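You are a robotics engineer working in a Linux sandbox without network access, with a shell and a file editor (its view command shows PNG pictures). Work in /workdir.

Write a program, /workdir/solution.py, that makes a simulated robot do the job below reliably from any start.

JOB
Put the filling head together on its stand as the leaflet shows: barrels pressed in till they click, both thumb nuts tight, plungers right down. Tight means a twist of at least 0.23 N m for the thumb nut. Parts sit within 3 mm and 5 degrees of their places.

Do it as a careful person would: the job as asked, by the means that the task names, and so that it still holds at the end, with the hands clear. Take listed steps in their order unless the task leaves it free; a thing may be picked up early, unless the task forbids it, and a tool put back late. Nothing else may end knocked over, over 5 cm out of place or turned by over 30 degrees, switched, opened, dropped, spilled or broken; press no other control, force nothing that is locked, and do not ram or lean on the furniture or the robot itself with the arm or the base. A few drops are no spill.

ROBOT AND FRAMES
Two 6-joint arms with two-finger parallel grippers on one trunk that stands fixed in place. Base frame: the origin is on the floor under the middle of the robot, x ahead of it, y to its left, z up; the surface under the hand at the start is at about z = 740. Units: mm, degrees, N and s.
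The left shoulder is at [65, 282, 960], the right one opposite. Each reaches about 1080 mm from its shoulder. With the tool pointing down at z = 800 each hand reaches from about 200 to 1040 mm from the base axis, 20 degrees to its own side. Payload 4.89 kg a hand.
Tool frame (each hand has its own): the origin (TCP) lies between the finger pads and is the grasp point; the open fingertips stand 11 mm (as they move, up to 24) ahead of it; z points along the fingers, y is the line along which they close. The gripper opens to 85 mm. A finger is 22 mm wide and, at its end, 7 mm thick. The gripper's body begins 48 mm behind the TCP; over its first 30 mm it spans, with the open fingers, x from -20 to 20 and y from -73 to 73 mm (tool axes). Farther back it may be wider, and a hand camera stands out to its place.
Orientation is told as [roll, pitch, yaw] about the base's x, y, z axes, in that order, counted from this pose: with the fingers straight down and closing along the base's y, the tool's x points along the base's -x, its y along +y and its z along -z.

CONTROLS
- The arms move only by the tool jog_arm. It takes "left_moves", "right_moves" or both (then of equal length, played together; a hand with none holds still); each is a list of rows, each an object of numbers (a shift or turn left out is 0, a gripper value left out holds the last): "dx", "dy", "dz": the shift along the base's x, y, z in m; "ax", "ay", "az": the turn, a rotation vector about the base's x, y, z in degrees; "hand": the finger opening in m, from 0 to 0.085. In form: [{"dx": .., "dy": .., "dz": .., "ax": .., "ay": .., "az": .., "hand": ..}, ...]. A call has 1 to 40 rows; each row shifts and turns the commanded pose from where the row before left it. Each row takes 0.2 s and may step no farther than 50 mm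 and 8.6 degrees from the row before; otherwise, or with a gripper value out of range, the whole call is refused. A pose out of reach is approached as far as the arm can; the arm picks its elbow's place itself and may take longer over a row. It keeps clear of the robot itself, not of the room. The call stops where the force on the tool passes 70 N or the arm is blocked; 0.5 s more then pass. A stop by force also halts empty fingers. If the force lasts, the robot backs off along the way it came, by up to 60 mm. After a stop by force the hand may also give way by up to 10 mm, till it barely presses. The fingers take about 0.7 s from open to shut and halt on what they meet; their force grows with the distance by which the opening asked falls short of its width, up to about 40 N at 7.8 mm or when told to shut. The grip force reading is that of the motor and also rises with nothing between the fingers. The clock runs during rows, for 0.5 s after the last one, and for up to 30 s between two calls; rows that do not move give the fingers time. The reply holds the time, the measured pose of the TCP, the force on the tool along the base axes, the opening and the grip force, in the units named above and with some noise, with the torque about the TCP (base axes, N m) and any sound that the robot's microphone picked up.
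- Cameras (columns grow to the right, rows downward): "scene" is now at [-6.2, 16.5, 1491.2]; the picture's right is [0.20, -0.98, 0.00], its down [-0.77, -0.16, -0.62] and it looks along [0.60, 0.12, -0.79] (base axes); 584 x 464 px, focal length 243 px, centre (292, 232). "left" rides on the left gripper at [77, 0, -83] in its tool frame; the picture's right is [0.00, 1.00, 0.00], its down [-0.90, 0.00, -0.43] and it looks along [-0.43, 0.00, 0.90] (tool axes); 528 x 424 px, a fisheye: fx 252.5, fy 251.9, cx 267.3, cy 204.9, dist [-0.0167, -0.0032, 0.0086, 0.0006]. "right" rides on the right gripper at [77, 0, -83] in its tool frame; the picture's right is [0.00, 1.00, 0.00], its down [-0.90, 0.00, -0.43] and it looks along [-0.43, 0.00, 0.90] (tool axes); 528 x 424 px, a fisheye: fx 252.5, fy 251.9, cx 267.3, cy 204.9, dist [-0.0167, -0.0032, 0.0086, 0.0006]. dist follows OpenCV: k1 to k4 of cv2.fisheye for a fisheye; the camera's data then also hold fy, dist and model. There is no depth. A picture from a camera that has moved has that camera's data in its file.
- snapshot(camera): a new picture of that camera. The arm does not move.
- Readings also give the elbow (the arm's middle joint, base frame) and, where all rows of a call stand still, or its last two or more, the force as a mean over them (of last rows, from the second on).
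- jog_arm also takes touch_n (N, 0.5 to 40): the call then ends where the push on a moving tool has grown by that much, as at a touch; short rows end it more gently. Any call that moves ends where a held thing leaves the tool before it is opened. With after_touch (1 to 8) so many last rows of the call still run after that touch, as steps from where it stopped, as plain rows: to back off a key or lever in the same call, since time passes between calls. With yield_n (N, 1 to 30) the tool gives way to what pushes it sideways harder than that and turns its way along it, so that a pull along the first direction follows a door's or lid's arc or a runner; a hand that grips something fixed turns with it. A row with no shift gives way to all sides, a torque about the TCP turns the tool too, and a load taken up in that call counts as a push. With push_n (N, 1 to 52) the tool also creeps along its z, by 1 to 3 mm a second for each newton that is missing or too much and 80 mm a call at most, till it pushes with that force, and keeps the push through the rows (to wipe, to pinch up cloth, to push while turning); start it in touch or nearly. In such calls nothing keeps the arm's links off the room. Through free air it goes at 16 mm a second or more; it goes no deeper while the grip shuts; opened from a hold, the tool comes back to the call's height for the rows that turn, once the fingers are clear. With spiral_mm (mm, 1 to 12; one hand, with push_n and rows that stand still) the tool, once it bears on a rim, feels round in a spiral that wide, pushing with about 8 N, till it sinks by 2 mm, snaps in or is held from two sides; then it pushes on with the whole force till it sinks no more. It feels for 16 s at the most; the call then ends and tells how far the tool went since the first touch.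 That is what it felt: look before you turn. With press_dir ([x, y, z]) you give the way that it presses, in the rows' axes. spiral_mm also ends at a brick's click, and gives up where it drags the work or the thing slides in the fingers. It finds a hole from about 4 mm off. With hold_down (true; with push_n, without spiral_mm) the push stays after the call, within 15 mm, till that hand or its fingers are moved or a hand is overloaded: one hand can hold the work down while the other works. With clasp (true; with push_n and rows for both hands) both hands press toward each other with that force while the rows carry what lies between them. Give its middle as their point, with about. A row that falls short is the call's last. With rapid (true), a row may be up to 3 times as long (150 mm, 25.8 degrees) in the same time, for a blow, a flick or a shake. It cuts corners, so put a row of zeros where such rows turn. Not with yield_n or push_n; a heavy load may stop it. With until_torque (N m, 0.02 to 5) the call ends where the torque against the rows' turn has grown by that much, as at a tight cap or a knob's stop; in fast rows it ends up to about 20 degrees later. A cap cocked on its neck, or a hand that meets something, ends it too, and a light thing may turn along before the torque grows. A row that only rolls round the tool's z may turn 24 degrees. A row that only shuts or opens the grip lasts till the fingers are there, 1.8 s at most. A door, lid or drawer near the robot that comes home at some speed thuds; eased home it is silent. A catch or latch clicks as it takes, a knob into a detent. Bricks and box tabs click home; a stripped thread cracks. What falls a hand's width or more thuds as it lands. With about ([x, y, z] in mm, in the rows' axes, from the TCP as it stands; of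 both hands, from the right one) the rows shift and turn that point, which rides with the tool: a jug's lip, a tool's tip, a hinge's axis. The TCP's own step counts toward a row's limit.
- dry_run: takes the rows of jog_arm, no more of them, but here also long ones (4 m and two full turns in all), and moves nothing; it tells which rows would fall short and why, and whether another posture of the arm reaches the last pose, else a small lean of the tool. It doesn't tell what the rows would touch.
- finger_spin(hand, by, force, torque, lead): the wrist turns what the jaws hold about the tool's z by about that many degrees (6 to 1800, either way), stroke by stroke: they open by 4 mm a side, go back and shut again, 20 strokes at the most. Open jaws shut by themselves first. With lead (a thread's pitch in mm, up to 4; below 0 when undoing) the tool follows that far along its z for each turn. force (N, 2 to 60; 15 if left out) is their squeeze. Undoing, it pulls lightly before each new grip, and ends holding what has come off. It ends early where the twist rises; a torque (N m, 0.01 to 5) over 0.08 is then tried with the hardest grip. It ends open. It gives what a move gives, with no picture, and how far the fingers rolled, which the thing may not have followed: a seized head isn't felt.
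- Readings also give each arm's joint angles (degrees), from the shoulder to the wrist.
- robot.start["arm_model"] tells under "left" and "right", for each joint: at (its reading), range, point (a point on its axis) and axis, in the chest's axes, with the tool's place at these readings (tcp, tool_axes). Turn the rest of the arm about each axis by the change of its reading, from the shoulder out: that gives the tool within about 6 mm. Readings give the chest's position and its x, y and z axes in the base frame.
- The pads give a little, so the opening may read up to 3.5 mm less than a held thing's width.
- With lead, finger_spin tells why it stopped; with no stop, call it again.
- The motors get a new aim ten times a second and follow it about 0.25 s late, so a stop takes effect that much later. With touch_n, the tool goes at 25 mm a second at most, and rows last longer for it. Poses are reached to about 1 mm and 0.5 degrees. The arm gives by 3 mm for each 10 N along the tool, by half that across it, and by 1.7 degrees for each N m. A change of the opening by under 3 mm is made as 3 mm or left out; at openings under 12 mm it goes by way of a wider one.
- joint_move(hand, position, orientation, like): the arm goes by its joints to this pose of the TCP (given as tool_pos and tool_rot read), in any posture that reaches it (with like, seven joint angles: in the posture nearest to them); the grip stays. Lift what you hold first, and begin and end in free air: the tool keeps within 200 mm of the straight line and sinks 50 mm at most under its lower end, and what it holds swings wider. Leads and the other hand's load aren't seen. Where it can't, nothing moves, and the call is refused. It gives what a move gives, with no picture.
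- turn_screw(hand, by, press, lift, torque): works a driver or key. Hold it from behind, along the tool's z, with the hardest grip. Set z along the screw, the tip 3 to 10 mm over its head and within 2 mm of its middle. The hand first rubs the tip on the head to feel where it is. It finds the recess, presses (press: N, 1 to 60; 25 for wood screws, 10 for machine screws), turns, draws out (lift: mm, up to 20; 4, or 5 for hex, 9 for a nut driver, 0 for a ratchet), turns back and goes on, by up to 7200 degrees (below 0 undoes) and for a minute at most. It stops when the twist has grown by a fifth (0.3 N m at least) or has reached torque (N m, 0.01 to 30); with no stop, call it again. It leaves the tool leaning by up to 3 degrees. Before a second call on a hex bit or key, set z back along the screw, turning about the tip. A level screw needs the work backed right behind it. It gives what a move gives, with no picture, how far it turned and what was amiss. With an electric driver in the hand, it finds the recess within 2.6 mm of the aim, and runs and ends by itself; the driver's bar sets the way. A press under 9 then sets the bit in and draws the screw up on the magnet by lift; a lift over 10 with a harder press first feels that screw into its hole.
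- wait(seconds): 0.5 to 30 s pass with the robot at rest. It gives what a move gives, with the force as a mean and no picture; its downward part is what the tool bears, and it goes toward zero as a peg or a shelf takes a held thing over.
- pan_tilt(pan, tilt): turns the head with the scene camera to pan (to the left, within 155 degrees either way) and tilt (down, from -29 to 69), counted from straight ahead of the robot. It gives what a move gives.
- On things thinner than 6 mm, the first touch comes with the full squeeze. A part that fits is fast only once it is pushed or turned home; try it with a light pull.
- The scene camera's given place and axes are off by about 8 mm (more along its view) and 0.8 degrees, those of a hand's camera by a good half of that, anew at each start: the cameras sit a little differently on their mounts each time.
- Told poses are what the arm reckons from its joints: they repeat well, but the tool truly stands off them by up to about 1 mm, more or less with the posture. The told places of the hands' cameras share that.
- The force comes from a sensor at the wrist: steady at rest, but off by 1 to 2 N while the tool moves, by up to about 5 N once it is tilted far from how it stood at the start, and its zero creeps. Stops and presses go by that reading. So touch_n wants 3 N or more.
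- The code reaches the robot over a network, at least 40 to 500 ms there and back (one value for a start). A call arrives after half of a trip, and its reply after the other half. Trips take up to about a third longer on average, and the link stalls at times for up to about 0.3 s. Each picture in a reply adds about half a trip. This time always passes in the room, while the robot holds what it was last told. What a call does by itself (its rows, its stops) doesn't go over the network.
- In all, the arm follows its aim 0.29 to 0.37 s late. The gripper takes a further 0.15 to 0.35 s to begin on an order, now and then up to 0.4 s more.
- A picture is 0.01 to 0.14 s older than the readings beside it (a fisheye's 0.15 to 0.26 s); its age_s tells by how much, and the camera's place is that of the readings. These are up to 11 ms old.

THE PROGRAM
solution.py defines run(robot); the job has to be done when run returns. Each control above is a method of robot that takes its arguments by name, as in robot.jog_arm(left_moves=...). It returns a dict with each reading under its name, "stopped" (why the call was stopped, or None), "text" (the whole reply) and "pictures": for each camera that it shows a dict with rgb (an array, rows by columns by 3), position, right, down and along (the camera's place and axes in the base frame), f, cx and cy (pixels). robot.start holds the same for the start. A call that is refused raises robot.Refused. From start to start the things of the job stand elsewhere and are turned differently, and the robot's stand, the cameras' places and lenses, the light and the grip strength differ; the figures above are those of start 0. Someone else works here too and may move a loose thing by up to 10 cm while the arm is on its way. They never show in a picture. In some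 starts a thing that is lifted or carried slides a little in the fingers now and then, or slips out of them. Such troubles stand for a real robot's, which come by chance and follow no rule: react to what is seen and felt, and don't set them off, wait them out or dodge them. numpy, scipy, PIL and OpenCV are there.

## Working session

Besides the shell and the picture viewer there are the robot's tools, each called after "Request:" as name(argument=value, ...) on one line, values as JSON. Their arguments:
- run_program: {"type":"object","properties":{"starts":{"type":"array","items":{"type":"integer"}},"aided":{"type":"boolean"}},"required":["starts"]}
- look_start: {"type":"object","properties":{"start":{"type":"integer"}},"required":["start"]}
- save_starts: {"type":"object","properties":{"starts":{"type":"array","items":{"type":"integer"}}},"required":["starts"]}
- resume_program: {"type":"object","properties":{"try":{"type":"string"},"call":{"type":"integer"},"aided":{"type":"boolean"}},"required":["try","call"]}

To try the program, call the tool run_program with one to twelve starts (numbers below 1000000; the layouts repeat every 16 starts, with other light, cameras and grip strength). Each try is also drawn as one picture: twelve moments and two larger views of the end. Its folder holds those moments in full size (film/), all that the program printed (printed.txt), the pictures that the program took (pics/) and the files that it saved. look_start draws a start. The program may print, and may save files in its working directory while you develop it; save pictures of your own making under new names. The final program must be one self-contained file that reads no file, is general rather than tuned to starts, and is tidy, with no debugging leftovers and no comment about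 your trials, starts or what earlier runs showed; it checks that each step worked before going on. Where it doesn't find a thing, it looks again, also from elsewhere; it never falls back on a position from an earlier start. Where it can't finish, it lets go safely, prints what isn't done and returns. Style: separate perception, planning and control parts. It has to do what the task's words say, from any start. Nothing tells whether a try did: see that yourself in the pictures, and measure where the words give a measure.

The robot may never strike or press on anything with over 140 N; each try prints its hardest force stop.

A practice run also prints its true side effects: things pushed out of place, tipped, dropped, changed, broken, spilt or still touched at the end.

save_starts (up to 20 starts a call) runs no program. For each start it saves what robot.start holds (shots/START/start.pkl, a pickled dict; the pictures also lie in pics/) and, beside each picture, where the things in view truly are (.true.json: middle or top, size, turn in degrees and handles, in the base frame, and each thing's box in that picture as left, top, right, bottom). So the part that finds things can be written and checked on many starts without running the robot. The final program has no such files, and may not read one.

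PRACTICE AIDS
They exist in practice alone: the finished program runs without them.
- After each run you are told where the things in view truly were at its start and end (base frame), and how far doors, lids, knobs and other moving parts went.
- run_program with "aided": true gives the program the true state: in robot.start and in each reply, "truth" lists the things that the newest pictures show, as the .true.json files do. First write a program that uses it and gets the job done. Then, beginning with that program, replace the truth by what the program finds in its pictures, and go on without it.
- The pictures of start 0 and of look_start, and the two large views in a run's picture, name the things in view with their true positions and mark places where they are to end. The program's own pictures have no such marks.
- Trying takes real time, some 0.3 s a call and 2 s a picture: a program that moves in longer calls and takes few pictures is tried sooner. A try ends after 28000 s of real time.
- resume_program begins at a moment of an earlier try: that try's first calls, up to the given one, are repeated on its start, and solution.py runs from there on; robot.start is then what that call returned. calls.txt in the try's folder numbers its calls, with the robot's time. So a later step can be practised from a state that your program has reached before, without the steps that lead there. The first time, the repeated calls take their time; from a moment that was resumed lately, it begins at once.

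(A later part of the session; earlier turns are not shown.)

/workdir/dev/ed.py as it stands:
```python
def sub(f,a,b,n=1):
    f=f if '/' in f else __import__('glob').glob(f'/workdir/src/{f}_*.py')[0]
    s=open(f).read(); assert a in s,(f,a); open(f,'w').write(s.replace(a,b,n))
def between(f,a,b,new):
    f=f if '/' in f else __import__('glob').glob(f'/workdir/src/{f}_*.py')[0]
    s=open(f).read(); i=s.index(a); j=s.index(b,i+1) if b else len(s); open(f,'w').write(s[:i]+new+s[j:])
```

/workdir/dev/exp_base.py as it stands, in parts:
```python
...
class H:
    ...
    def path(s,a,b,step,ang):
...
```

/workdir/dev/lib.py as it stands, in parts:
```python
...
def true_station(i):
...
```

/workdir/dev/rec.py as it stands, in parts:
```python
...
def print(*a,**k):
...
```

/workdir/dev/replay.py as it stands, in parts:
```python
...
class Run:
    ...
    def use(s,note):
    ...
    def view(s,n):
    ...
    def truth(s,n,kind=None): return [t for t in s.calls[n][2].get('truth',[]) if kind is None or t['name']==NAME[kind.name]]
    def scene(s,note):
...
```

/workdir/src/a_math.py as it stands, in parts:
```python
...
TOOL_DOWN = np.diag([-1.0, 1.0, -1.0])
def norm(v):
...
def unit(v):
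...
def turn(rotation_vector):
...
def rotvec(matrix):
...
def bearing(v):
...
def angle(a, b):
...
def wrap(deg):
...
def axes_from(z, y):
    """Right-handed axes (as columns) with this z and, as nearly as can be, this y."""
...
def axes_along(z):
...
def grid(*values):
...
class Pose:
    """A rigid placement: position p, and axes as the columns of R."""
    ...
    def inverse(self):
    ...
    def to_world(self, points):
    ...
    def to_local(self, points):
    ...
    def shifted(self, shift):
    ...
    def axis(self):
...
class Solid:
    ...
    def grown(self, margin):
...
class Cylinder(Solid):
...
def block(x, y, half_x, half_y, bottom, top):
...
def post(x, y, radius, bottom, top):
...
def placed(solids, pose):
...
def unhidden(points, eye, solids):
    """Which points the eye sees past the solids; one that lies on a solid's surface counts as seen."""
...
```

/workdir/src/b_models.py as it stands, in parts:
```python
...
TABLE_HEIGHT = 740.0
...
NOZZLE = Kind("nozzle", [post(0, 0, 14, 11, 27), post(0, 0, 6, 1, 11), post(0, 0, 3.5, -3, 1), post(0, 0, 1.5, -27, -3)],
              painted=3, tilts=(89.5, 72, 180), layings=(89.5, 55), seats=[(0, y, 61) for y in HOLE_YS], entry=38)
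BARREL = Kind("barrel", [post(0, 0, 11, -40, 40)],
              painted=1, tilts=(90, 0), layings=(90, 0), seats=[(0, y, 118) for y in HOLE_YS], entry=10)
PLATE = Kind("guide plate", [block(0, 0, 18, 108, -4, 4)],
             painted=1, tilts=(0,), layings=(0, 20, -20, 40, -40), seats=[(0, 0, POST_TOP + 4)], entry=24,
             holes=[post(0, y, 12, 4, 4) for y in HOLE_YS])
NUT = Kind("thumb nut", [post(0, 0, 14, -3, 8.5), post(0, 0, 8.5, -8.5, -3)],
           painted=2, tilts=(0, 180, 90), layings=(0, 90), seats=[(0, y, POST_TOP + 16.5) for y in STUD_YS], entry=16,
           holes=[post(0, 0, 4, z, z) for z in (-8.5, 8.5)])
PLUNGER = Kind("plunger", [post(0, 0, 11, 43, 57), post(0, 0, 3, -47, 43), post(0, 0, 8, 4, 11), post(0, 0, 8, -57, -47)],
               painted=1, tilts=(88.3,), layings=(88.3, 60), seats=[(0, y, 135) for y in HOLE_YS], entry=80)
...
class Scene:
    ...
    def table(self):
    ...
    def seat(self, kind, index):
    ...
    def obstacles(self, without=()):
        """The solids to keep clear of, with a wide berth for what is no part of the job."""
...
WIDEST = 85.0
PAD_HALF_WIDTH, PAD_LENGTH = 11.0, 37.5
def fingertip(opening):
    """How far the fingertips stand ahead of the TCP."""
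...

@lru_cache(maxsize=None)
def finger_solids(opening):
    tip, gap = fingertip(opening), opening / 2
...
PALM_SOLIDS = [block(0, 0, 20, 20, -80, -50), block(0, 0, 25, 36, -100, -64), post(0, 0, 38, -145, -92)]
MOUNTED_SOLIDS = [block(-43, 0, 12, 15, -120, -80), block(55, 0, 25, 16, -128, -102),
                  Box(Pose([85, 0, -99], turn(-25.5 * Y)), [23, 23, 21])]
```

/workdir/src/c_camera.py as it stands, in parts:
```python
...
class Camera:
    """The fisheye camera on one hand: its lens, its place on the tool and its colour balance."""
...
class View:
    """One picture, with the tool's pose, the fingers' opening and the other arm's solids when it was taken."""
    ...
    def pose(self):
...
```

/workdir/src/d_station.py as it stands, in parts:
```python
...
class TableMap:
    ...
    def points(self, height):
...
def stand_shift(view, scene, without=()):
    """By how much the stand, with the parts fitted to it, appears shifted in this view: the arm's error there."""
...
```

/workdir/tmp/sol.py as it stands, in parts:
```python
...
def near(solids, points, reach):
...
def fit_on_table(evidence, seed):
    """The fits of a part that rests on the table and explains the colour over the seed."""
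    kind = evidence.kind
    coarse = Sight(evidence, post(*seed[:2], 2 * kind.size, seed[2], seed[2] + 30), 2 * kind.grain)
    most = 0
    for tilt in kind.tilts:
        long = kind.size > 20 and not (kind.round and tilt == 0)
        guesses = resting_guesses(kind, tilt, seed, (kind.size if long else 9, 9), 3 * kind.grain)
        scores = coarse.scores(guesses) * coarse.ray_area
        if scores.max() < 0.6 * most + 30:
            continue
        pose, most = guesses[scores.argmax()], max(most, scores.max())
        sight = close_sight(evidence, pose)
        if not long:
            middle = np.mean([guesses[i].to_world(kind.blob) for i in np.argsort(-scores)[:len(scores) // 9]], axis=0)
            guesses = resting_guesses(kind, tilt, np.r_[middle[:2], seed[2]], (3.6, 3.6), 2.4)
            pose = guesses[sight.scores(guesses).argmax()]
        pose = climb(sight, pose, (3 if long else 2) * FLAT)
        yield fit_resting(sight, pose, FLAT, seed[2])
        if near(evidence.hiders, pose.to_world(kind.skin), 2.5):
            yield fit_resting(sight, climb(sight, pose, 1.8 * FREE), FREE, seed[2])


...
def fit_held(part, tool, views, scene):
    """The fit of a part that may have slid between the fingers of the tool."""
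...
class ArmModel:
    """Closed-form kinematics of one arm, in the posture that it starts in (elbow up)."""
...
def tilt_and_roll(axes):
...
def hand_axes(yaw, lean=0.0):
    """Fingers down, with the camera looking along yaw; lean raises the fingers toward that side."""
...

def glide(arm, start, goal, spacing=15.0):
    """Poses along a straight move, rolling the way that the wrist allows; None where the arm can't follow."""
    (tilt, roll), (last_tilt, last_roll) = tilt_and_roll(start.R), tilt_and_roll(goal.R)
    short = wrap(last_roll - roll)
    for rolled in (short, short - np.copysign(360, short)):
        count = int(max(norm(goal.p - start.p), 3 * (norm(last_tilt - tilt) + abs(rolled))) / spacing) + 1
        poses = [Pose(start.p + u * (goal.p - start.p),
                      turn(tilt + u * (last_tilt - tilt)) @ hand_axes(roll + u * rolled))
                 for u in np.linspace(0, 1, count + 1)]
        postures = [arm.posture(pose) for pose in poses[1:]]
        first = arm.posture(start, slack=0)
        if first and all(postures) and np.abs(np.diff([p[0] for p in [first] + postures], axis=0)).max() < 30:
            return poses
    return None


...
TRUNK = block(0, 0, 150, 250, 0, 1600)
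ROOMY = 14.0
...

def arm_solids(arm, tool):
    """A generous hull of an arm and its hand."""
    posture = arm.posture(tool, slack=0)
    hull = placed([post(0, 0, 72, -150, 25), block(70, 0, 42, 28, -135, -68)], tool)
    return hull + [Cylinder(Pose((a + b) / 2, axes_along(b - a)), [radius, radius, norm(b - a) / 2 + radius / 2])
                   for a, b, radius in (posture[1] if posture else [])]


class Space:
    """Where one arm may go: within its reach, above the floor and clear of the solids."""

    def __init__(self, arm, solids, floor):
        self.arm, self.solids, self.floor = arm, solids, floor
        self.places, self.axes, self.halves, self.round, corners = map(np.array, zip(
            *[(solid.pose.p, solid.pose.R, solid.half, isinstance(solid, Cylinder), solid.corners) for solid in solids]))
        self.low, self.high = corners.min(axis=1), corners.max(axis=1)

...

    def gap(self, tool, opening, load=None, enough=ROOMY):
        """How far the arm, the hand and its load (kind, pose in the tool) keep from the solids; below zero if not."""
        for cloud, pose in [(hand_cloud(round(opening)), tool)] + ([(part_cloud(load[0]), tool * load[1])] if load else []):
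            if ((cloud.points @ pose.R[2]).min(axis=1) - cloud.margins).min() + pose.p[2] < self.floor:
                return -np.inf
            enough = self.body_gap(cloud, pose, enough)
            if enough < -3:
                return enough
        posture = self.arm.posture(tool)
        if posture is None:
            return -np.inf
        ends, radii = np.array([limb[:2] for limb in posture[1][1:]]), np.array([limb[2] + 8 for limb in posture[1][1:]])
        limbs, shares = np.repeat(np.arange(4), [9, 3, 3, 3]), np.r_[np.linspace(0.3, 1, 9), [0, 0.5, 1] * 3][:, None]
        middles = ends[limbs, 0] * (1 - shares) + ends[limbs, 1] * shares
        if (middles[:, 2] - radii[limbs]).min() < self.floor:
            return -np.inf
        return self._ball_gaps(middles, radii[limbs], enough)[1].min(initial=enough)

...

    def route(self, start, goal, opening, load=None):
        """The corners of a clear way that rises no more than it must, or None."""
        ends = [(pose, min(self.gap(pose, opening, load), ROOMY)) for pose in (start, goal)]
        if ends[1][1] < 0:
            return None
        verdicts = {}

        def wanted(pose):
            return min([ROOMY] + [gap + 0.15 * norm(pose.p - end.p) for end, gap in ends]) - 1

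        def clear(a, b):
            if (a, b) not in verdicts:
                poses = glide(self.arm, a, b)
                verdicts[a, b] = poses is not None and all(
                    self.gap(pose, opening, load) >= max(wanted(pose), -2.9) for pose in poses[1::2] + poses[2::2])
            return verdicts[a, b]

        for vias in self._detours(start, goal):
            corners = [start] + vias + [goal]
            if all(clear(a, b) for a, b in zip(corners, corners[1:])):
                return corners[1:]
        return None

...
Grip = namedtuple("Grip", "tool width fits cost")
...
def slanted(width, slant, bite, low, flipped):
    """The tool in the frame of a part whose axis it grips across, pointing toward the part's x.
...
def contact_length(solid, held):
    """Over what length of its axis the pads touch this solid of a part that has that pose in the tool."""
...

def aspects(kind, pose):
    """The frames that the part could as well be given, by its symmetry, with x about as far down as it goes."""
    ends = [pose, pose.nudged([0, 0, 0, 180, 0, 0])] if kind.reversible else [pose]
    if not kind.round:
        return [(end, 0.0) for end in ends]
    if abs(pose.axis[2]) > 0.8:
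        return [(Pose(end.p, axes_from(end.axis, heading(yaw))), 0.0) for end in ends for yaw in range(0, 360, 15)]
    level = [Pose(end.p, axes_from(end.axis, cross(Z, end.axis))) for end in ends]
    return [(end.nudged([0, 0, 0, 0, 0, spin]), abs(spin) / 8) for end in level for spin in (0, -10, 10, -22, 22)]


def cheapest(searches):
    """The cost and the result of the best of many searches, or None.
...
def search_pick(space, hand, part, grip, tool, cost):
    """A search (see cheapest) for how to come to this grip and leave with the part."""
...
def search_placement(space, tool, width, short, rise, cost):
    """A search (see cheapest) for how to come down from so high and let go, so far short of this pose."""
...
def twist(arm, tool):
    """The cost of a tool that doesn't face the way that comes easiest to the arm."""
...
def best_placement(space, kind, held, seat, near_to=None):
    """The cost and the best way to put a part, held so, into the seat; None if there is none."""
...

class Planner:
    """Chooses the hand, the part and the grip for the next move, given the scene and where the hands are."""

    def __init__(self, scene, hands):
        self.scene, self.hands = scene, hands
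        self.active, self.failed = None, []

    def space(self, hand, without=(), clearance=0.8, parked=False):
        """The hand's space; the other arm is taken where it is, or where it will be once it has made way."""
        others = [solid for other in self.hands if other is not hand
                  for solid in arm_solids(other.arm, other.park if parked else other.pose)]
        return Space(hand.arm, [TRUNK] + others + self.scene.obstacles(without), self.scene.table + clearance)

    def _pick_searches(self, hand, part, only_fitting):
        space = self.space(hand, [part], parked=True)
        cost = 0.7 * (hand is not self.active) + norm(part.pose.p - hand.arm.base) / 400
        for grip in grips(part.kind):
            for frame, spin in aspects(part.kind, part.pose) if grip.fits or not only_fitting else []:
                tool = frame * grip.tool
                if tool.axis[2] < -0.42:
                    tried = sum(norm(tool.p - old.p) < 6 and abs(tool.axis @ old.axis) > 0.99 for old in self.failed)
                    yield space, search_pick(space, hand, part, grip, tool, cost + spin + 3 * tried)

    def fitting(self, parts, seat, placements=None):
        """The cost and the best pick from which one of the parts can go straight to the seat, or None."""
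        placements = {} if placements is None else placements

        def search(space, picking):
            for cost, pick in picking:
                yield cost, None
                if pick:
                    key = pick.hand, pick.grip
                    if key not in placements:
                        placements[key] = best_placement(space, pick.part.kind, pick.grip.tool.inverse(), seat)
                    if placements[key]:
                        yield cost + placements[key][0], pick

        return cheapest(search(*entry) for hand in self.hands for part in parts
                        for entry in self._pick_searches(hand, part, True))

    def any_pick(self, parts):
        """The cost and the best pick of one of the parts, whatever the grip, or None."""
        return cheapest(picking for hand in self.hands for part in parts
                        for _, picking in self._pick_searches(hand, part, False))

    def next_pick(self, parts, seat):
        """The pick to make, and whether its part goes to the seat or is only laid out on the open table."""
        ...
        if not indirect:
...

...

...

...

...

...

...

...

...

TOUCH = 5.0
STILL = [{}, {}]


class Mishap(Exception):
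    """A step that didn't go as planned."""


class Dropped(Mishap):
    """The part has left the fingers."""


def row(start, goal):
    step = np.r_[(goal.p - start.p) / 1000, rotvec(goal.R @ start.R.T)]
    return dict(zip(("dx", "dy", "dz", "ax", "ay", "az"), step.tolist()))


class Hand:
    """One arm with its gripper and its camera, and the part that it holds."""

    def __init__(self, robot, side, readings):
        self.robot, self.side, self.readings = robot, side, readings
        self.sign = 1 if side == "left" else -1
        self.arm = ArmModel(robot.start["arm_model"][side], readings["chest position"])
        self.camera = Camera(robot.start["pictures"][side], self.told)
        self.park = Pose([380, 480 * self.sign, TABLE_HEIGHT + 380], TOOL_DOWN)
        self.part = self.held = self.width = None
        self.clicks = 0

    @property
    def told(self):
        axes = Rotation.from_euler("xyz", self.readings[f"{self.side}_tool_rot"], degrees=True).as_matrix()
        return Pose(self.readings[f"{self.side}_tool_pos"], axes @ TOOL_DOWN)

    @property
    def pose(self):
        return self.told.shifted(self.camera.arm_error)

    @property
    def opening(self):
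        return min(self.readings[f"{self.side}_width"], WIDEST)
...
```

```bash
cd /workdir && sed -n '/=== guide plate/,$p' runs/011_start1/log.txt | cut -c1-260 | head -36; echo; grep -n "finger_spin\| fin " runs/011_start[02]/log.txt | cut -c1-420
```

```text
next_pick === guide plate left direct=True at[-120 0 20] slant0 w36.0 open52.0 lean0 camz0.0 lift1 (0.1s)
  #206 t632 l jog 23  [506.6 15.7 826.2] F[0 -0 -1] w52.5  
  #207 snap left
fit_again guide plate m0.79 s0.47 moved[0.0 -0.3 -0.0] 0.0deg err[0.3 -0.4 -0.3] tilt 0.5/0 (0.2s)
  #208 t634 l jog 3  [504.5 14.6 825.0] F[-0 0 -0] w52.5  
  #209 t636 l jog 3  [505.3 14.6 825.4] F[0 -0 -0] w52.5  
  #210 t638 l jog 3  [505.4 15.4 825.3] F[0 -0 0] w52.5  
  #211 t640 l jog 10 {'touch_n': 5.0} [504.3 15.0 786.6] F[-0 0 -0] w52.5  
  #212 t643 l jog 7 {'touch_n': 5.0} [504.5 14.9 780.0] F[0 0 -0] w52.5  
  #213 t645 l jog 3  [504.5 14.9 780.2] F[-0 1 1] w36.0  
  #214 t648 l jog 11 {'touch_n': 10} [504.8 14.8 825.2] F[0 0 -1] w36.0  
  #215 t657 l jog 40  [610.3 15.4 942.8] F[0 0 -2] w36.0  
  #216 t659 l jog 6  [623.7 14.5 942.6] F[0 -0 -2] w36.0  
  #217 snap left
fit_held guide plate m0.67 s0.58 moved[0.1 -1.6 -4.0] 0.1deg err[0.6 -2.3 0.1] tilt 0.1/0 (0.3s)
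line_up None (0.5s)
laying_out [-302 300 29] (0.3s)
  #218 t664 l jog 38  [579.0 59.9 965.9] F[0 -0 -0] w0.0 stopped in row 11 (left hand): the held thing left the tool; the commanded pose is now the measured one ['heard: thud']
!!! Mishap: the guide plate slipped out of the left hand.
  #219 t666 l jog 8  [579.1 59.7 966.0] F[0 -0 -1] w0.0  
  #220 t669 l jog 10 {'touch_n': 15} [578.9 59.7 1005.9] F[0 -0 -0] w0.0  
  #221 t672 l jog 7  [578.2 33.3 899.2] F[0 -0 -0] w0.0  
  #222 snap left
  #223 t676 l jog 12  [577.4 133.9 880.4] F[1 1 -1] w0.0  
  #224 snap left
  #225 t680 l jog 14  [514.2 93.7 880.6] F[2 0 -0] w0.0  
  #226 snap left
fit_upright guide plate m0.13 s0.12 moved[0.7 -0.7 0.5] 1.0deg err[-31.0 22.1 7.5] tilt 1.0/32 (0.1s)
fit_upright guide plate m0.00 s0.00 moved[0.0 0.0 0.0] 0.0deg err[88.3 22.7 131.1] tilt 0.0/32 (0.0s)
find_parts guide plate  (34.9s)
  #227 t714 l jog 12  [473.4 245.5 1039.9] F[-0 -0 -1] w0.0  
  #228 snap left
  #229 t718 l jog 13  [714.4 274.9 1058.9] F[-0 -1 0] w0.0  
  #230 snap left
  #231 t722 l jog 13  [675.1 84.1 1049.9] F[0 0 -0] w0.0  
  #232 snap left

runs/011_start0/log.txt:292:  #223 t760 l fin 0 {'hand': 'left', 'by': 1800, 'lead': 1.25, 'torque': 0.4} [623.3 -28.9 916.6] F[-0 -0 -0] w42.1  ['fingers rolled: 1060.0', 'strokes: 7']
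runs/011_start0/log.txt:293:  #224 t807 l fin 0 {'hand': 'left', 'by': 1800, 'lead': 1.25, 'torque': 0.4} [623.7 -29.4 916.3] F[-0 -0 -1] w42.4 the twist at the wrist rose to the torque asked for ['fingers rolled: 381.0', 'strokes: 5']
runs/011_start0/log.txt:322:  #246 t925 l fin 0 {'hand': 'left', 'by': 1800, 'lead': 1.25, 'torque': 0.4} [622.6 159.2 917.9] F[-0 -0 -0] w41.1  ['fingers rolled: 1050.0', 'strokes: 7']
runs/011_start0/log.txt:323:  #247 t975 l fin 0 {'hand': 'left', 'by': 1800, 'lead': 1.25, 'torque': 0.4} [623.7 159.2 915.9] F[-0 -0 -0] w41.1 the twist at the wrist rose to the torque asked for ['fingers rolled: 406.0', 'strokes: 5']
runs/011_start2/log.txt:381:  #283 t868 r fin 0 {'hand': 'right', 'by': 1800, 'lead': 1.25, 'torque': 0.4} [725.6 -78.5 918.4] F[0 0 -0] w41.6  ['fingers rolled: 1050.0', 'strokes: 7']
runs/011_start2/log.txt:382:  #284 t914 r fin 0 {'hand': 'right', 'by': 1800, 'lead': 1.25, 'torque': 0.4} [725.4 -79.0 916.8] F[1 0 -0] w41.2 the twist at the wrist rose to the torque asked for ['fingers rolled: 380.0', 'strokes: 5']
runs/011_start2/log.txt:412:  #306 t1035 r fin 0 {'hand': 'right', 'by': 1800, 'lead': 1.25, 'torque': 0.4} [725.1 108.8 918.3] F[0 1 -0] w41.2  ['fingers rolled: 1040.0', 'strokes: 7']
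runs/011_start2/log.txt:413:  #307 t1084 r fin 0 {'hand': 'right', 'by': 1800, 'lead': 1.25, 'torque': 0.4} [724.8 109.0 917.0] F[0 0 -0] w41.2 the twist at the wrist rose to the torque asked for ['fingers rolled: 406.0', 'strokes: 5']
```

```bash
cd /workdir && PYTHONPATH=dev python3 - <<'E'
from ed import *
sub('e',"np.argsort(-scores)[:len(scores) // 9]","np.argsort(-scores)[:len(scores) // 9 + 1]")
E
cat > tmp/t1.py <<'E'
import sys; sys.path.insert(0,'dev')
from replay import *
for name in ('011_start0','011_start1','011_start2'):
    R=Run(name)
    for k,(n,what,note) in enumerate(R.notes):
        if what!='fit_held': continue
        R.use(note); sc=R.scene(note); part=sc.parts[note['which'][0]]; v=R.view(n)
        t=time.process_time(); s=stand_shift(v,sc,[part]); t1=time.process_time()-t
        tool=v.tool.shifted(v.camera.arm_error)
        f=fit_held(part,tool,[v],sc)
        T=min(R.truth(n,part.kind),key=lambda t:norm(f.pose.p-t['centre']),default=None)
        off=sc.station.p-true_station(int(name[-1])).p
        print(name[-1],n,v.side[0],part.kind.name[:6].ljust(6),'shift',s,f'{t1:.2f}s m{f.match:.2f} s{f.share:.2f} moved',f.pose.p-part.pose.p,'err',T and f.pose.p-off-T['centre'],'az%.0f'%bearing(-tool.R[:,0] if abs(tool.axis[2])>.95 else tool.axis))
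E
OMP_NUM_THREADS=1 python3 tmp/t1.py
```

```text
0 38 l nozzle shift [ 0.53  0.3  -0.12] 0.09s m0.86 s0.67 moved [ 2.57 -0.11  0.12] err [ 3.34 -0.61  0.63] az-15
0 61 l nozzle shift [0.48 0.18 0.07] 0.07s m0.86 s0.60 moved [ 1.35 -1.29 -0.22] err [ 1.63 -2.12 -0.04] az-60
0 63 l nozzle shift [0.62 0.13 0.08] 0.06s m0.83 s0.58 moved [ 0.06 -0.02 -0.04] err [ 1.39 -2.02 -0.17] az-60
0 107 r nozzle shift [ 0.14  0.24 -0.43] 0.09s m0.84 s0.66 moved [ 1.41  1.81 -0.43] err [ 0.88  2.49 -0.21] az60
0 130 l barrel shift [ 0.44  0.32 -0.08] 0.08s m0.93 s0.57 moved [ 0.44 -0.1  -0.02] err [ 1.62 -0.01  0.64] az-15
0 151 l barrel shift [0.2  0.27 0.17] 0.08s m0.94 s0.57 moved [0.3  0.53 0.06] err [1.38 0.58 0.35] az15
0 174 l barrel shift [0.43 0.19 0.08] 0.09s m0.94 s0.62 moved [ 2.01 -0.19  0.41] err [ 2.88 -0.43  0.29] az-15
0 197 l guide  shift [ 0.1  -0.06 -0.25] 0.09s m0.61 s0.56 moved [ 0.42 -2.41 -0.71] err [ 0.98 -3.   -1.37] az-90
0 217 l thumb  shift [ 0.39  0.48 -0.35] 0.12s m0.78 s0.58 moved [ 1.34 -0.06 -1.82] err [ 1.52 -0.27 -2.42] az-15
0 238 l thumb  shift [ 0.68  0.14 -0.25] 0.08s m0.75 s0.41 moved [ 0.11 -0.01 -0.29] err [ 0.29 -0.57 -0.79] az-15
0 240 l thumb  shift [ 0.55  0.08 -0.4 ] 0.09s m0.76 s0.53 moved [ 0.23 -0.05 -0.16] err [ 0.8   0.38 -0.9 ] az-15
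0 261 l plunge shift [ 0.37 -0.07 -0.41] 0.11s m0.78 s0.52 moved [ 0.85 -0.24  0.29] err [0.9  0.25 0.7 ] az-15
0 284 l plunge shift [ 0.62  0.06 -0.34] 0.08s m0.82 s0.50 moved [ 0.48 -0.19 -0.14] err [ 1.33 -0.91 -0.34] az-30
0 311 l plunge shift [ 0.11 -0.16 -0.15] 0.09s m0.82 s0.46 moved [0.21 0.   0.14] err [ 0.04 -0.44  0.55] az-45
1 38 l nozzle shift [-0.11  0.38 -0.28] 0.08s m0.84 s0.62 moved [ 1.74 -0.09 -0.25] err [ 1.8  -0.54 -0.38] az-15
1 60 l nozzle shift [-0.45 -0.18 -0.21] 0.08s m0.71 s0.67 moved [-0.42  0.37 -0.44] err [-0.34 -0.19 -1.3 ] az-45
1 106 r nozzle shift [ 0.18  0.09 -0.22] 0.08s m0.84 s0.55 moved [ 0.08  0.14 -0.28] err [1.   1.55 0.66] az61
1 129 l barrel shift [-0.3   0.21 -0.22] 0.09s m0.95 s0.65 moved [ 0.99 -0.28  0.25] err [ 0.71 -0.34 -0.05] az-15
1 150 l barrel shift [-0.7   0.09 -0.25] 0.09s m0.96 s0.62 moved [ 0.79 -0.01 -0.06] err [ 0.51  0.2  -0.21] az-0
1 196 l barrel shift [-0.03 -0.14 -0.17] 0.10s m0.94 s0.60 moved [ 0.8  -0.23 -0.38] err [ 1.08 -0.04 -0.35] az-15
1 217 l guide  shift [-0.13 -0.31 -0.14] 0.09s m0.68 s0.45 moved [ 0.13 -1.53 -5.3 ] err [ 0.32 -1.93 -1.24] az-90
2 38 r nozzle shift [-0.71 -0.23 -0.28] 0.06s m0.58 s0.38 moved [ 1.29 -0.01 -3.76] err [ 2.17 -0.65 -4.06] az0
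2 40 r nozzle shift [-0.57 -0.48 -0.43] 0.06s m0.44 s0.53 moved [ 5.19 -0.02 -4.91] err [ 4.49 -0.05 -5.36] az0
2 64 r nozzle shift [0.07 0.08 0.48] 0.06s m0.81 s0.63 moved [5.29 1.75 0.16] err [5.08 1.57 1.3 ] az15
2 86 r nozzle shift [-0.03  0.08  0.38] 0.12s m0.79 s0.59 moved [ 1.87 -3.18 -0.12] err [ 1.96 -3.84  0.56] az-60
2 129 r nozzle shift [0.22 0.38 0.25] 0.07s m0.86 s0.59 moved [1.34 3.14 0.36] err [1.1  2.41 0.76] az60
2 131 r nozzle shift [0.2  0.66 0.18] 0.07s m0.87 s0.57 moved [ 0.05  0.15 -0.04] err [1.42 2.79 0.62] az60
2 155 l barrel shift [ 1.12 -0.14 -0.29] 0.07s m0.92 s0.56 moved [ 0.61 -0.22 -0.03] err [ 2.2  -0.88  0.31] az-15
2 186 l barrel shift [1.29 0.46 0.  ] 0.07s m0.95 s0.62 moved [ 0.94  0.31 -0.31] err [2.96 0.6  0.21] az15
2 188 l barrel shift [ 0.91  0.37 -0.23] 0.09s m0.95 s0.56 moved [ 0.24  0.05 -0.04] err [ 2.    0.21 -0.38] az15
2 231 l barrel shift [ 0.75 -0.27 -0.08] 0.09s m0.95 s0.58 moved [ 0.56 -0.15 -0.21] err [ 1.8  -0.83 -0.02] az-15
2 254 l guide  shift [0.09 0.   0.02] 0.07s m0.53 s0.56 moved [ 0.04 -0.03 -0.41] err [ 0.53  0.2  -0.8 ] az-90
2 274 r thumb  shift [ 0.2   0.31 -0.15] 0.07s m0.81 s0.61 moved [ 0.66  0.35 -1.35] err [ 1.25  0.1  -1.35] az15
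2 276 r thumb  shift [ 0.02 -0.28 -0.28] 0.07s m0.81 s0.52 moved [-4.17 -1.11  5.21] err [ 1.69  0.28 -2.27] az15
2 298 r thumb  shift [ 0.58  0.07 -0.47] 0.08s m0.82 s0.54 moved [ 0.23  0.07 -0.34] err [ 0.46 -0.01 -0.24] az15
2 300 r thumb  shift [ 0.66 -0.12 -0.28] 0.09s m0.81 s0.54 moved [ 0.17  0.04 -0.14] err [ 0.17 -0.07 -0.37] az15
2 302 r thumb  shift [ 0.66 -0.22 -0.31] 0.10s m0.84 s0.57 moved [-0.2  -0.04  0.08] err [ 3.4   0.94 -5.07] az15
2 321 r plunge shift [ 0.28 -0.03 -0.53] 0.10s m0.79 s0.35 moved [-0.05 -0.12  0.35] err [1.22 1.32 0.11] az15
2 341 r plunge shift [ 0.32 -0.04 -0.13] 0.11s m0.81 s0.37 moved [ 0.39  0.35 -0.18] err [ 0.19  0.21 -0.32] az45
2 364 r plunge shift [ 0.47  0.07 -0.65] 0.14s m0.84 s0.46 moved [ 3.45  2.03 -6.01] err [ 2.67  2.19 -6.38] az30
2 366 r plunge shift [ 0.07 -0.03 -0.58] 0.08s m0.83 s0.45 moved [ 0.5   0.27 -0.3 ] err [ 1.12  1.19 -1.91] az30
2 380 r plunge shift [ 0.27  0.11 -0.41] 0.13s m0.85 s0.39 moved [0.33 0.78 0.46] err [ 3.28  4.08 -5.72] az45
2 382 r plunge shift [ 0.3   0.15 -0.43] 0.11s m0.85 s0.42 moved [-0.18 -0.23  0.1 ] err [ 3.3   3.61 -4.96] az45
2 396 r plunge shift [ 0.27  0.03 -0.32] 0.11s m0.84 s0.32 moved [2.57 1.86 0.29] err [ 7.6   6.96 -6.64] az45
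2 398 r plunge shift [ 0.22  0.1  -0.42] 0.16s m0.84 s0.34 moved [-0.88 -0.87  0.01] err [ 7.22  5.93 -7.46] az44
```

```bash
cd /workdir && PYTHONPATH=dev python3 - <<'E'
from ed import *
# ---- reach
between('k','def glide(',None,'''def glide(arm, start, goal):
    """The poses of a straight move, up to 16 mm and 4 degrees apart; None where the arm can't follow.

    The hand rolls the long way round where the wrist doesn't allow the short one.
    """
    (tilt, roll), (last_tilt, last_roll) = tilt_and_roll(start.R), tilt_and_roll(goal.R)
    short, first = wrap(last_roll - roll), arm.posture(start, slack=0)
    for rolled in (short, short - np.copysign(360, short)):
        count = int(max(norm(goal.p - start.p) / 16, (norm(last_tilt - tilt) + abs(rolled)) / 4)) + 1
        poses = [Pose(start.p + u * (goal.p - start.p),
                      turn(tilt + u * (last_tilt - tilt)) @ hand_axes(roll + u * rolled))
                 for u in np.arange(1, count + 1) / count]
        postures = [first] + [arm.posture(pose, slack=0.5) for pose in poses]
        if all(postures) and np.abs(np.diff([joints for joints, _ in postures], axis=0)).max() < 25:
            return poses
    return None


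''')
# ---- space
between('l','def arm_solids(','class Space','''def limb_solids(arm, tool):
    posture = arm.posture(tool, slack=0)
    return [Cylinder(Pose((a + b) / 2, axes_along(b - a)), [radius, radius, norm(b - a) / 2 + radius / 2])
            for a, b, radius in (posture[1] if posture else [])]


def arm_hull(arm, tool):
    """A generous hull of an arm and its hand."""
    return placed([post(0, 0, 72, -150, 25), block(70, 0, 42, 28, -135, -68)], tool) + limb_solids(arm, tool)


''')
sub('l','''        posture = self.arm.posture(tool)
        if posture is None:''','''        posture = self.arm.posture(tool, slack)
        if posture is None:''')
sub('l','def gap(self, tool, opening, load=None, enough=ROOMY):','def gap(self, tool, opening, load=None, enough=ROOMY, slack=1.0):')
between('l','    def route(',None,'''    def route(self, start, goal, opening, load=None, patience=150):
        """The legs (each a glide) of a clear way that rises no more than it must, or None."""
        ends = [(pose, self.gap(pose, opening, load, slack=0)) for pose in (start, goal)]
        if ends[1][1] < 0:
            return None

        def wanted(pose):
            return min([ROOMY] + [max(gap, -2) + 0.15 * norm(pose.p - end.p) for end, gap in ends]) - 1

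        @lru_cache(maxsize=None)
        def leg(a, b):
            poses = glide(self.arm, a, b) or []
            clear = all(self.gap(pose, opening, load, slack=0) > wanted(pose) for pose in poses[1::2] + poses[::2])
            return poses if clear else []

        for vias in self._detours(start, goal, patience):
            corners = list(zip([start] + vias, vias + [goal]))
            if all(leg(a, b) for a, b in corners):
                return [leg(a, b) for a, b in corners]
        return None

    def _detours(self, start, goal, patience):
        yield []
        heights = [self.floor + rise for rise in (80, 120, 160, 200, 250, 310)]
        raised = {(pose, height): pose.shifted((height - pose.p[2]) * Z) for pose in (start, goal) for height in heights
                  if height > pose.p[2] + 15}
        for height in heights:
            first, last = ([raised[pose, height]] if (pose, height) in raised else [] for pose in (start, goal))
            yield from (first, last, first + last)
        random = np.random.default_rng(2)
        exits, entries = ([[]] + [[pose.shifted(reach * way)] for reach in (30, 70, 130)
                                  for way in (Z, -pose.axis, unit(Z - X))] for pose in (start, goal))
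        for attempt in range(patience):
            place = (start.p + goal.p) / 2 + [-80, 0, 0] + random.normal(0, 110, 3)
            place[2] = self.floor + random.uniform(150, 380)
            middle = [Pose(place, hand_axes(tilt_and_roll(random.choice([start, goal]).R)[1]))] * (attempt % 3 > 0)
            yield exits[random.integers(len(exits))] + middle + entries[random.integers(len(entries))]


def viewpoints(camera, point):
    """Tool poses from which the camera sees the point, well clear of the fingers."""
    for distance, yaw, lean in product((230, 300), range(-180, 180, 30), (-55, -40, -25, -5, 15, 35)):
        axes, ahead = hand_axes(yaw, lean), unit([0.1 if lean < -30 else -0.27, 0, 1])
        yield Pose(point - axes @ (camera.mount.p + distance * ahead), axes)


''')
# ---- grips
between('m','@lru_cache(maxsize=None)\ndef grips(','def aspects(','''def plate_grips(flipped):
    """Grips across the plate: square and deep, or with the fingertips just over its lowest edge, however it leans."""
    for aside, roll in product((0, -30, 30, -70, 70), range(-90, 91, 6)):
        axes = turn(roll * Y)
        width, lowest = np.ptp(PLATE.skin @ axes[:, 0]), -PLATE.height(axes)
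        for low, cost in [(lowest + 1.3, 2), (lowest + 3, 3)] if roll else [(-13, 0), (-8, 1), (-2.7, 2)]:
            tool = Pose(aside * Y, axes @ turn(90 * Z)) * slanted(width, 0, PAD_HALF_WIDTH, low, flipped)
            yield Grip(tool, width, roll == 0, cost + abs(aside) / 20 + abs(roll) / 30)


def round_grips(kind, flipped):
    """Grips on a round part: along its axis, across it at a slant, and by its stem or its ends."""
    from_above, *from_aside = {NOZZLE: (12.5, 12.5, 16, 7), BARREL: (14, 4, -8, 16, -20, 26, -34),
                               NUT: (-4.5, -7.5, -10, -2), PLUNGER: (38, 38, 43)}[kind]
    yield Grip(slanted(kind.width, 0, PAD_HALF_WIDTH, from_above, flipped), kind.width, True, 0)
    for slant, shallow, low in product((35, 45, 55, 65, 78, 90, 110, 130), (0, 3), from_aside):
        tool = slanted(kind.width, slant, kind.width / 2 - 1.3 - shallow, low, flipped)
        contact = contact_length(kind.body, tool.inverse())
        cost = abs(slant - 50) / 15 + 0.4 * shallow + 0.25 * max(0, 14 - contact) + abs(low - from_aside[0]) / 30
        if contact >= 7:
            yield Grip(tool, kind.width, slant <= 65 and kind is not NUT, cost)
    for (slant, low), bite in product(((90, -12.5), (105, -12), (120, -11)) if kind is NOZZLE else (), (9, 6, 4)):
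        yield Grip(slanted(12, slant, bite, low, flipped), 12, False, 3 + (9 - bite) / 2)
    for bite, aside in product({NOZZLE: [-7.3], BARREL: [9.3]}.get(kind, []), (0, -4, 4)):
        length = 2 * kind.body.half[2]
        tool = Pose(kind.body.pose.p + [bite - fingertip(length), aside, 0], axes_from(X, -Z if flipped else Z))
        yield Grip(tool, length, False, 4 + abs(aside) / 8)


@lru_cache(maxsize=None)
def grips(kind):
    """All grips for a kind of part; fits tells whether it can be fitted to the head when held so."""
    return [grip for flipped in (False, True)
            for grip in (round_grips(kind, flipped) if kind.round else plate_grips(flipped))
            if not near(PALM_SOLIDS + MOUNTED_SOLIDS, grip.tool.to_local(kind.skin), 6)]


''')
between('m','class Planner:',None,'''class Planner:
    """Chooses the hand, the part and the grip for the next move, given the scene and where the hands are."""

    def __init__(self, scene, hands):
        self.scene, self.hands = scene, hands
        self.failed = []

    def other(self, hand):
        return self.hands[hand is self.hands[0]]

    def space(self, hand, without=(), clearance=0.8, parked=False, shunned=()):
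        """The hand's space; the other arm is taken where it is, or where it will be once it has made way."""
        other = self.other(hand)
        solids = arm_hull(other.arm, other.park if parked else other.pose) + self.scene.obstacles(without)
        return Space(hand.arm, [TRUNK] + solids + list(shunned), self.scene.table + clearance)

    def crowded(self, hand, poses):
        """Whether the other arm is in the way of any of these poses."""
        other = self.other(hand)
        space = Space(hand.arm, arm_hull(other.arm, other.pose), 0)
        return any(space.gap(pose, hand.opening, hand.load, 25, slack=0) < 25 for pose in poses)

    def _pick_searches(self, hand, part, only_fitting):
        space = self.space(hand, [part], parked=True)
        across = -hand.sign * self.scene.station.to_local(part.pose.p)[1]
        cost = 0.3 * hand.parked + norm(part.pose.p - hand.arm.base) / 400 + max(0, across) / 300
        frames = aspects(part.kind, part.pose)
        for grip in grips(part.kind):
            for frame, spin in frames if grip.fits or not only_fitting else []:
                tool = frame * grip.tool
                if tool.axis[2] < -0.42:
                    tried = sum(norm(tool.p - old.p) < 6 and abs(tool.axis @ old.axis) > 0.99 for old in self.failed)
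                    yield space, search_pick(space, hand, part, grip, tool, cost + spin + 3 * tried)

    def fitting(self, parts, seat, placements):
        """The cost and the best pick from which one of the parts can go straight to the seat, or None.

        The placements that are worked out on the way are kept, by hand and grip, in the given dict.
        """
        def search(space, picking):
            for cost, pick in picking:
                yield cost, None
                if pick:
                    key = pick.hand, pick.grip
                    if key not in placements:
                        placements[key] = best_placement(space, pick.part.kind, pick.grip.tool.inverse(), seat)
                    if placements[key]:
                        yield cost + placements[key][0], pick

        return cheapest(search(*entry) for hand in self.hands for part in parts
                        for entry in self._pick_searches(hand, part, True))

    def any_pick(self, parts):
        """The cost and the best pick of one of the parts, whatever the grip, or None."""
        return cheapest(picking for hand in self.hands for part in parts
                        for _, picking in self._pick_searches(hand, part, False))

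    def next_pick(self, parts, seat):
        """The pick to make, and whether its part goes to the seat or is only laid out on the open table."""
        direct = self.fitting(parts, seat, {})
        indirect = None if direct and direct[0] < 8 else self.any_pick(parts)
        if direct and (not indirect or direct[0] < indirect[0] + 4):
            return direct[1], True
        if not indirect:
            skin = np.vstack([part.pose.to_world(part.kind.skin) for part in parts])
            indirect = self.any_pick([other for other in self.scene.parts
                                      if other.seat is None and other not in parts and near(other.solids, skin, 45)])
        return indirect and (indirect[1], False)

    def open_places(self, part):
        """The costs and places on the table where there is room for the part."""
        scene, solids = self.scene, self.scene.obstacles([part])
        spots = grid(np.arange(-300, 100, 45), np.arange(-400, 401, 50), [0])
        spots = spots[np.all((spots[:, :2] > scene.bounds[0] + 110) & (spots[:, :2] < scene.bounds[1] - 110), axis=1)]
        places = scene.station.to_world(spots)
        rooms = np.min([solid.distance(places + 10 * Z) for solid in solids], axis=0) - part.kind.skin.max()
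        costs = norm(places - part.pose.p) / 200 + np.maximum(0, 70 - rooms) / 15 + np.maximum(0, spots[:, 0] + 200) / 60
        return [(cost, place) for cost, place, room in zip(costs, places, rooms) if room > 25]

    def laying_out(self, hand, seat):
        """How to lay the held part on the open table: if it can be, so that it can go from there to the seat."""
        part, kind, placements, trials = hand.part, hand.part.kind, {}, iter(range(12))
        space, places = self.space(hand, [part], clearance=-3, parked=True), self.open_places(part)

        def search(cost, place, axes, onward):
            pose = Pose(place + kind.height(axes) * Z, axes)
            tool = pose * hand.held.inverse()
            cost += twist(hand.arm, tool) / 2
            if onward and kind.layings[0]:
                cost += angle(pose.axis, unit((hand.arm.base - place) * [1, 1, 0])) / 40
            for cost, placement in search_placement(space, tool, hand.width, 0, 40, cost):
                yield cost, None
                if placement and not onward:
                    yield cost, placement
                elif placement and next(trials, None) is not None:
                    kept, part.pose = part.pose, pose
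                    after = self.fitting([part], seat, placements)
                    part.pose = kept
                    if after:
                        yield cost + max(0, after[0] - 5), placement

        for tilt, onward in [(kind.layings[0], True)] * bool(seat) + [(tilt, False) for tilt in kind.layings]:
            best = cheapest(search(cost, place, axes, onward) for axes in laying_axes(kind, tilt, hand.held)
                            for cost, place in places)
            if best:
                return best[1]
        return None

    def viewpoint(self, hand, marks, seen_from, without=(), shunned=()):
        """The cost and the way (no legs, to stay) to a pose from which the hand's camera sees much of the marks.

        The view is to differ from those from the given points. None if there is no such pose.
        """
        space, point = self.space(hand, clearance=20, shunned=shunned), marks.mean(axis=0)
        hiders = near(self.scene.solids(without), marks, 150) + self.other(hand).solids

        def search(tool, cost):
            eye = tool.to_world(hand.camera.mount.p)
            apart = min([90 - abs(90 - angle(eye - point, other - point)) for other in seen_from] + [60])
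            cost += norm(eye - point) / 100 + (60 - apart) / 10 + norm(tool.p - hand.pose.p) / 400
            cost += norm(rotvec(tool.R @ hand.pose.R.T)) / 150
            yield cost, None
            if space.gap(tool, hand.opening) >= ROOMY:
                seen = unhidden(marks, eye, hiders + placed(finger_solids(round(hand.opening)), tool))
                seen &= unit((tool * hand.camera.mount).to_local(marks))[:, 2] > 0.65
                cost += 8 * (1 - seen.mean())
                yield cost, None
                legs = [] if tool is here else space.route(hand.pose, tool, hand.opening, patience=10)
                if legs is not None and seen.any():
                    yield cost, legs

        here = hand.pose
        return cheapest([search(here, 0)] + [search(tool, 1) for tool in viewpoints(hand.camera, point)])


''')
sub('m','''class Planner:''','''def laying_axes(kind, tilt, held):
    """The axes that a part, held so, can be given on the table at this tilt, with the hand above it."""
    ends = [np.eye(3), turn(180 * X)] if kind.reversible else [np.eye(3)]
    spins = [turn(spin * Z) for spin in (range(0, 360, 90) if kind.round and tilt else [0])]
    options = [turn(tilt * Y) @ end @ spin for end in ends for spin in spins]
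    best = min(options, key=lambda axes: (axes @ held.R.T)[2, 2])
    return [turn(yaw * Z) @ best for yaw in range(0, 360, 30)]


class Planner:''')
# ---- hand
between('n','TOUCH = 5.0',None,'''TOUCH = 5.0
STILL = [{}, {}]


class Mishap(Exception):
    """A step that didn't go as planned."""


class Dropped(Mishap):
    """The part has left the fingers."""


def rows_through(start, poses):
    """The rows of a move. The robot takes shifts in tenths of a mm, so the rounding is kept from adding up."""
    shifts = np.diff(np.round([pose.p - start.p for pose in [start] + poses], 1), axis=0) / 1000
    turns = [rotvec(b.R @ a.R.T) for a, b in zip([start] + poses, poses)]
    return [dict(zip(("dx", "dy", "dz", "ax", "ay", "az"), np.r_[step].tolist())) for step in zip(shifts, turns)]


class Hand:
    """One arm with its gripper and its camera, and the part that it holds."""

    def __init__(self, robot, side, readings):
        self.robot, self.side, self.readings = robot, side, readings
        self.sign = 1 if side == "left" else -1
        self.arm = ArmModel(robot.start["arm_model"][side], readings["chest position"])
        self.camera = Camera(robot.start["pictures"][side], self.told)
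        self.park = Pose([380, 480 * self.sign, TABLE_HEIGHT + 380], TOOL_DOWN)
        self.part = self.held = self.width = None
        self.clicks = 0

    @property
    def told(self):
        axes = Rotation.from_euler("xyz", self.readings[f"{self.side}_tool_rot"], degrees=True).as_matrix()
        return Pose(self.readings[f"{self.side}_tool_pos"], axes @ TOOL_DOWN)

    @property
    def pose(self):
        return self.told.shifted(self.camera.arm_error)

    @property
    def opening(self):
        return min(self.readings[f"{self.side}_width"], WIDEST)

    @property
    def parked(self):
        return norm(self.pose.p - self.park.p) < 20

    @property
    def load(self):
        return self.part and (self.part.kind, self.held)

    @property
    def solids(self):
        gripper = [solid.grown(0.8) for solid in finger_solids(round(self.opening)) + PALM_SOLIDS + MOUNTED_SOLIDS]
        return placed(gripper, self.pose) + limb_solids(self.arm, self.pose)

    def view(self, other, picture=None):
        """The given picture, or else a new one, as a view in which the other hand may show."""
        picture = picture or self.robot.snapshot(camera=self.side)["pictures"][self.side]
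        return View(self.camera, picture, self.told, self.opening, other.solids)

    def _call(self, control, **arguments):
        """Runs one control and takes in its readings; returns why it stopped early, if it did."""
        try:
            reply = control(**arguments)
        except self.robot.Refused as refusal:
            raise Mishap(f"the {self.side} arm refused a move: {refusal}") from None
        self.readings.update(reply)
        self.clicks += any(line.startswith("heard") and ("snap" in line or "click" in line)
                           for line in reply["text"].splitlines())
        stopped = reply["stopped"] or ""
        if self.part:
            self.part.pose = self.pose * self.held
            if self.opening < 1.5 or "left the tool" in stopped and self.opening < self.width - 1:
                raise Dropped(f"the {self.part.kind.name} slipped out of the {self.side} hand")
            if self.opening < self.width - 4:
                self.width = self.opening
                raise Mishap(f"the {self.part.kind.name} has turned in the {self.side} hand")
        return stopped

    def jog(self, rows, **options):
        for first in range(0, len(rows), 40):
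            stopped = self._call(self.robot.jog_arm, **{f"{self.side}_moves": rows[first:first + 40]}, **options)
            if stopped:
                return stopped
        return ""

    def _aimable(self, goal):
        """The nearest pose that lies whole millimetres away: the arm aims no finer."""
        return Pose(self.pose.p + np.round(goal.p - self.pose.p), goal.R)

    def follow(self, legs, opening=None):
        """Goes through free air along the legs of a route, halting at each corner, and then sets the fingers."""
        goal = self._aimable(legs[-1][-1])
        poses = [pose for leg in legs for pose in leg[(len(leg) + 1) % 2::2] + leg[-1:]]
        rows = rows_through(self.pose, poses + [goal])
        if opening is not None and abs(opening - self.opening) > 1:
            rows.append({"hand": opening / 1000})
        stopped = self.jog(rows)
        if stopped or norm(self.pose.p - goal.p) > 6:
            raise Mishap(f"the {self.side} arm didn't get where it was sent: {stopped or 'out of reach'}")

    def feel(self, *legs, touch=TOUCH):
        """Goes straight to each pose in turn, at its pace in mm a row, up to a touch; returns the way left."""
        poses = [self.pose]
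        for goal, pace in legs:
            start, goal = poses[-1], self._aimable(goal)
            shift, twisted = goal.p - start.p, rotvec(goal.R @ start.R.T)
            count = int(max(norm(shift) / pace, norm(twisted) / 3)) + 1
            poses += [Pose(start.p + u * shift, turn(u * twisted) @ start.R) for u in np.arange(1, count + 1) / count]
        self.jog(rows_through(poses[0], poses[1:]) + STILL, touch_n=touch)
        return norm(poses[-1].p - self.pose.p)

    def shift(self, shift, pace=5, touch=TOUCH):
        return self.feel((self.pose.shifted(shift), pace), touch=touch)

    def press(self, force):
        """Pushes down till the push has grown by this much; False if nothing stands against it."""
        return self.shift(-(force / 2 + 10) * Z, 1.2, force) > 2

    def shut(self):
        self.jog([{"hand": 0.0}] + STILL)

    def hold(self, part, held):
        self.part, self.held, self.width = part, held, self.opening
        part.pose = self.pose * held

    def let_go(self, opening):
        self.part = None
        self.jog([{"hand": min(opening, WIDEST) / 1000}] + STILL)

    def screw(self, degrees, pitch, torque):
        """Turns what lies between the fingers, by so much or up to this torque; True if it got to the torque."""
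        self.part = None
        return "torque asked for" in self._call(self.robot.finger_spin, hand=self.side, by=degrees, lead=pitch, torque=torque)


''')
E
grep -n "tilts=" src/b_models.py | head; grep -n "left the tool" -r runs/011_start*/log.txt | cut -c1-220
```

```text
67:              painted=3, tilts=(89.5, 72, 180), layings=(89.5, 55), seats=[(0, y, 61) for y in HOLE_YS], entry=38)
69:              painted=1, tilts=(90, 0), layings=(90, 0), seats=[(0, y, 118) for y in HOLE_YS], entry=10)
71:             painted=1, tilts=(0,), layings=(0, 20, -20, 40, -40), seats=[(0, 0, POST_TOP + 4)], entry=24,
74:           painted=2, tilts=(0, 180, 90), layings=(0, 90), seats=[(0, y, POST_TOP + 16.5) for y in STUD_YS], entry=16,
77:               painted=1, tilts=(88.3,), layings=(88.3, 60), seats=[(0, y, 135) for y in HOLE_YS], entry=80)
runs/011_start1/log.txt:288:  #218 t664 l jog 38  [579.0 59.9 965.9] F[0 -0 -0] w0.0 stopped in row 11 (left hand): the held thing left the tool; the commanded pose is now the measured one ['heard: thud']
runs/011_start2/log.txt:728:  #531 t1777 l jog 15  [692.3 25.5 954.8] F[1 1 0] w0.0 stopped in row 15 (left hand): the held thing left the tool; the commanded pose is now the measured one ['stops so far: 1, the hardest a
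runs/011_start2/log.txt:729:!!! Mishap: the left arm didn't get where it was sent: stopped in row 15 (left hand): the held thing left the tool; the commanded pose is now the measured one.
```

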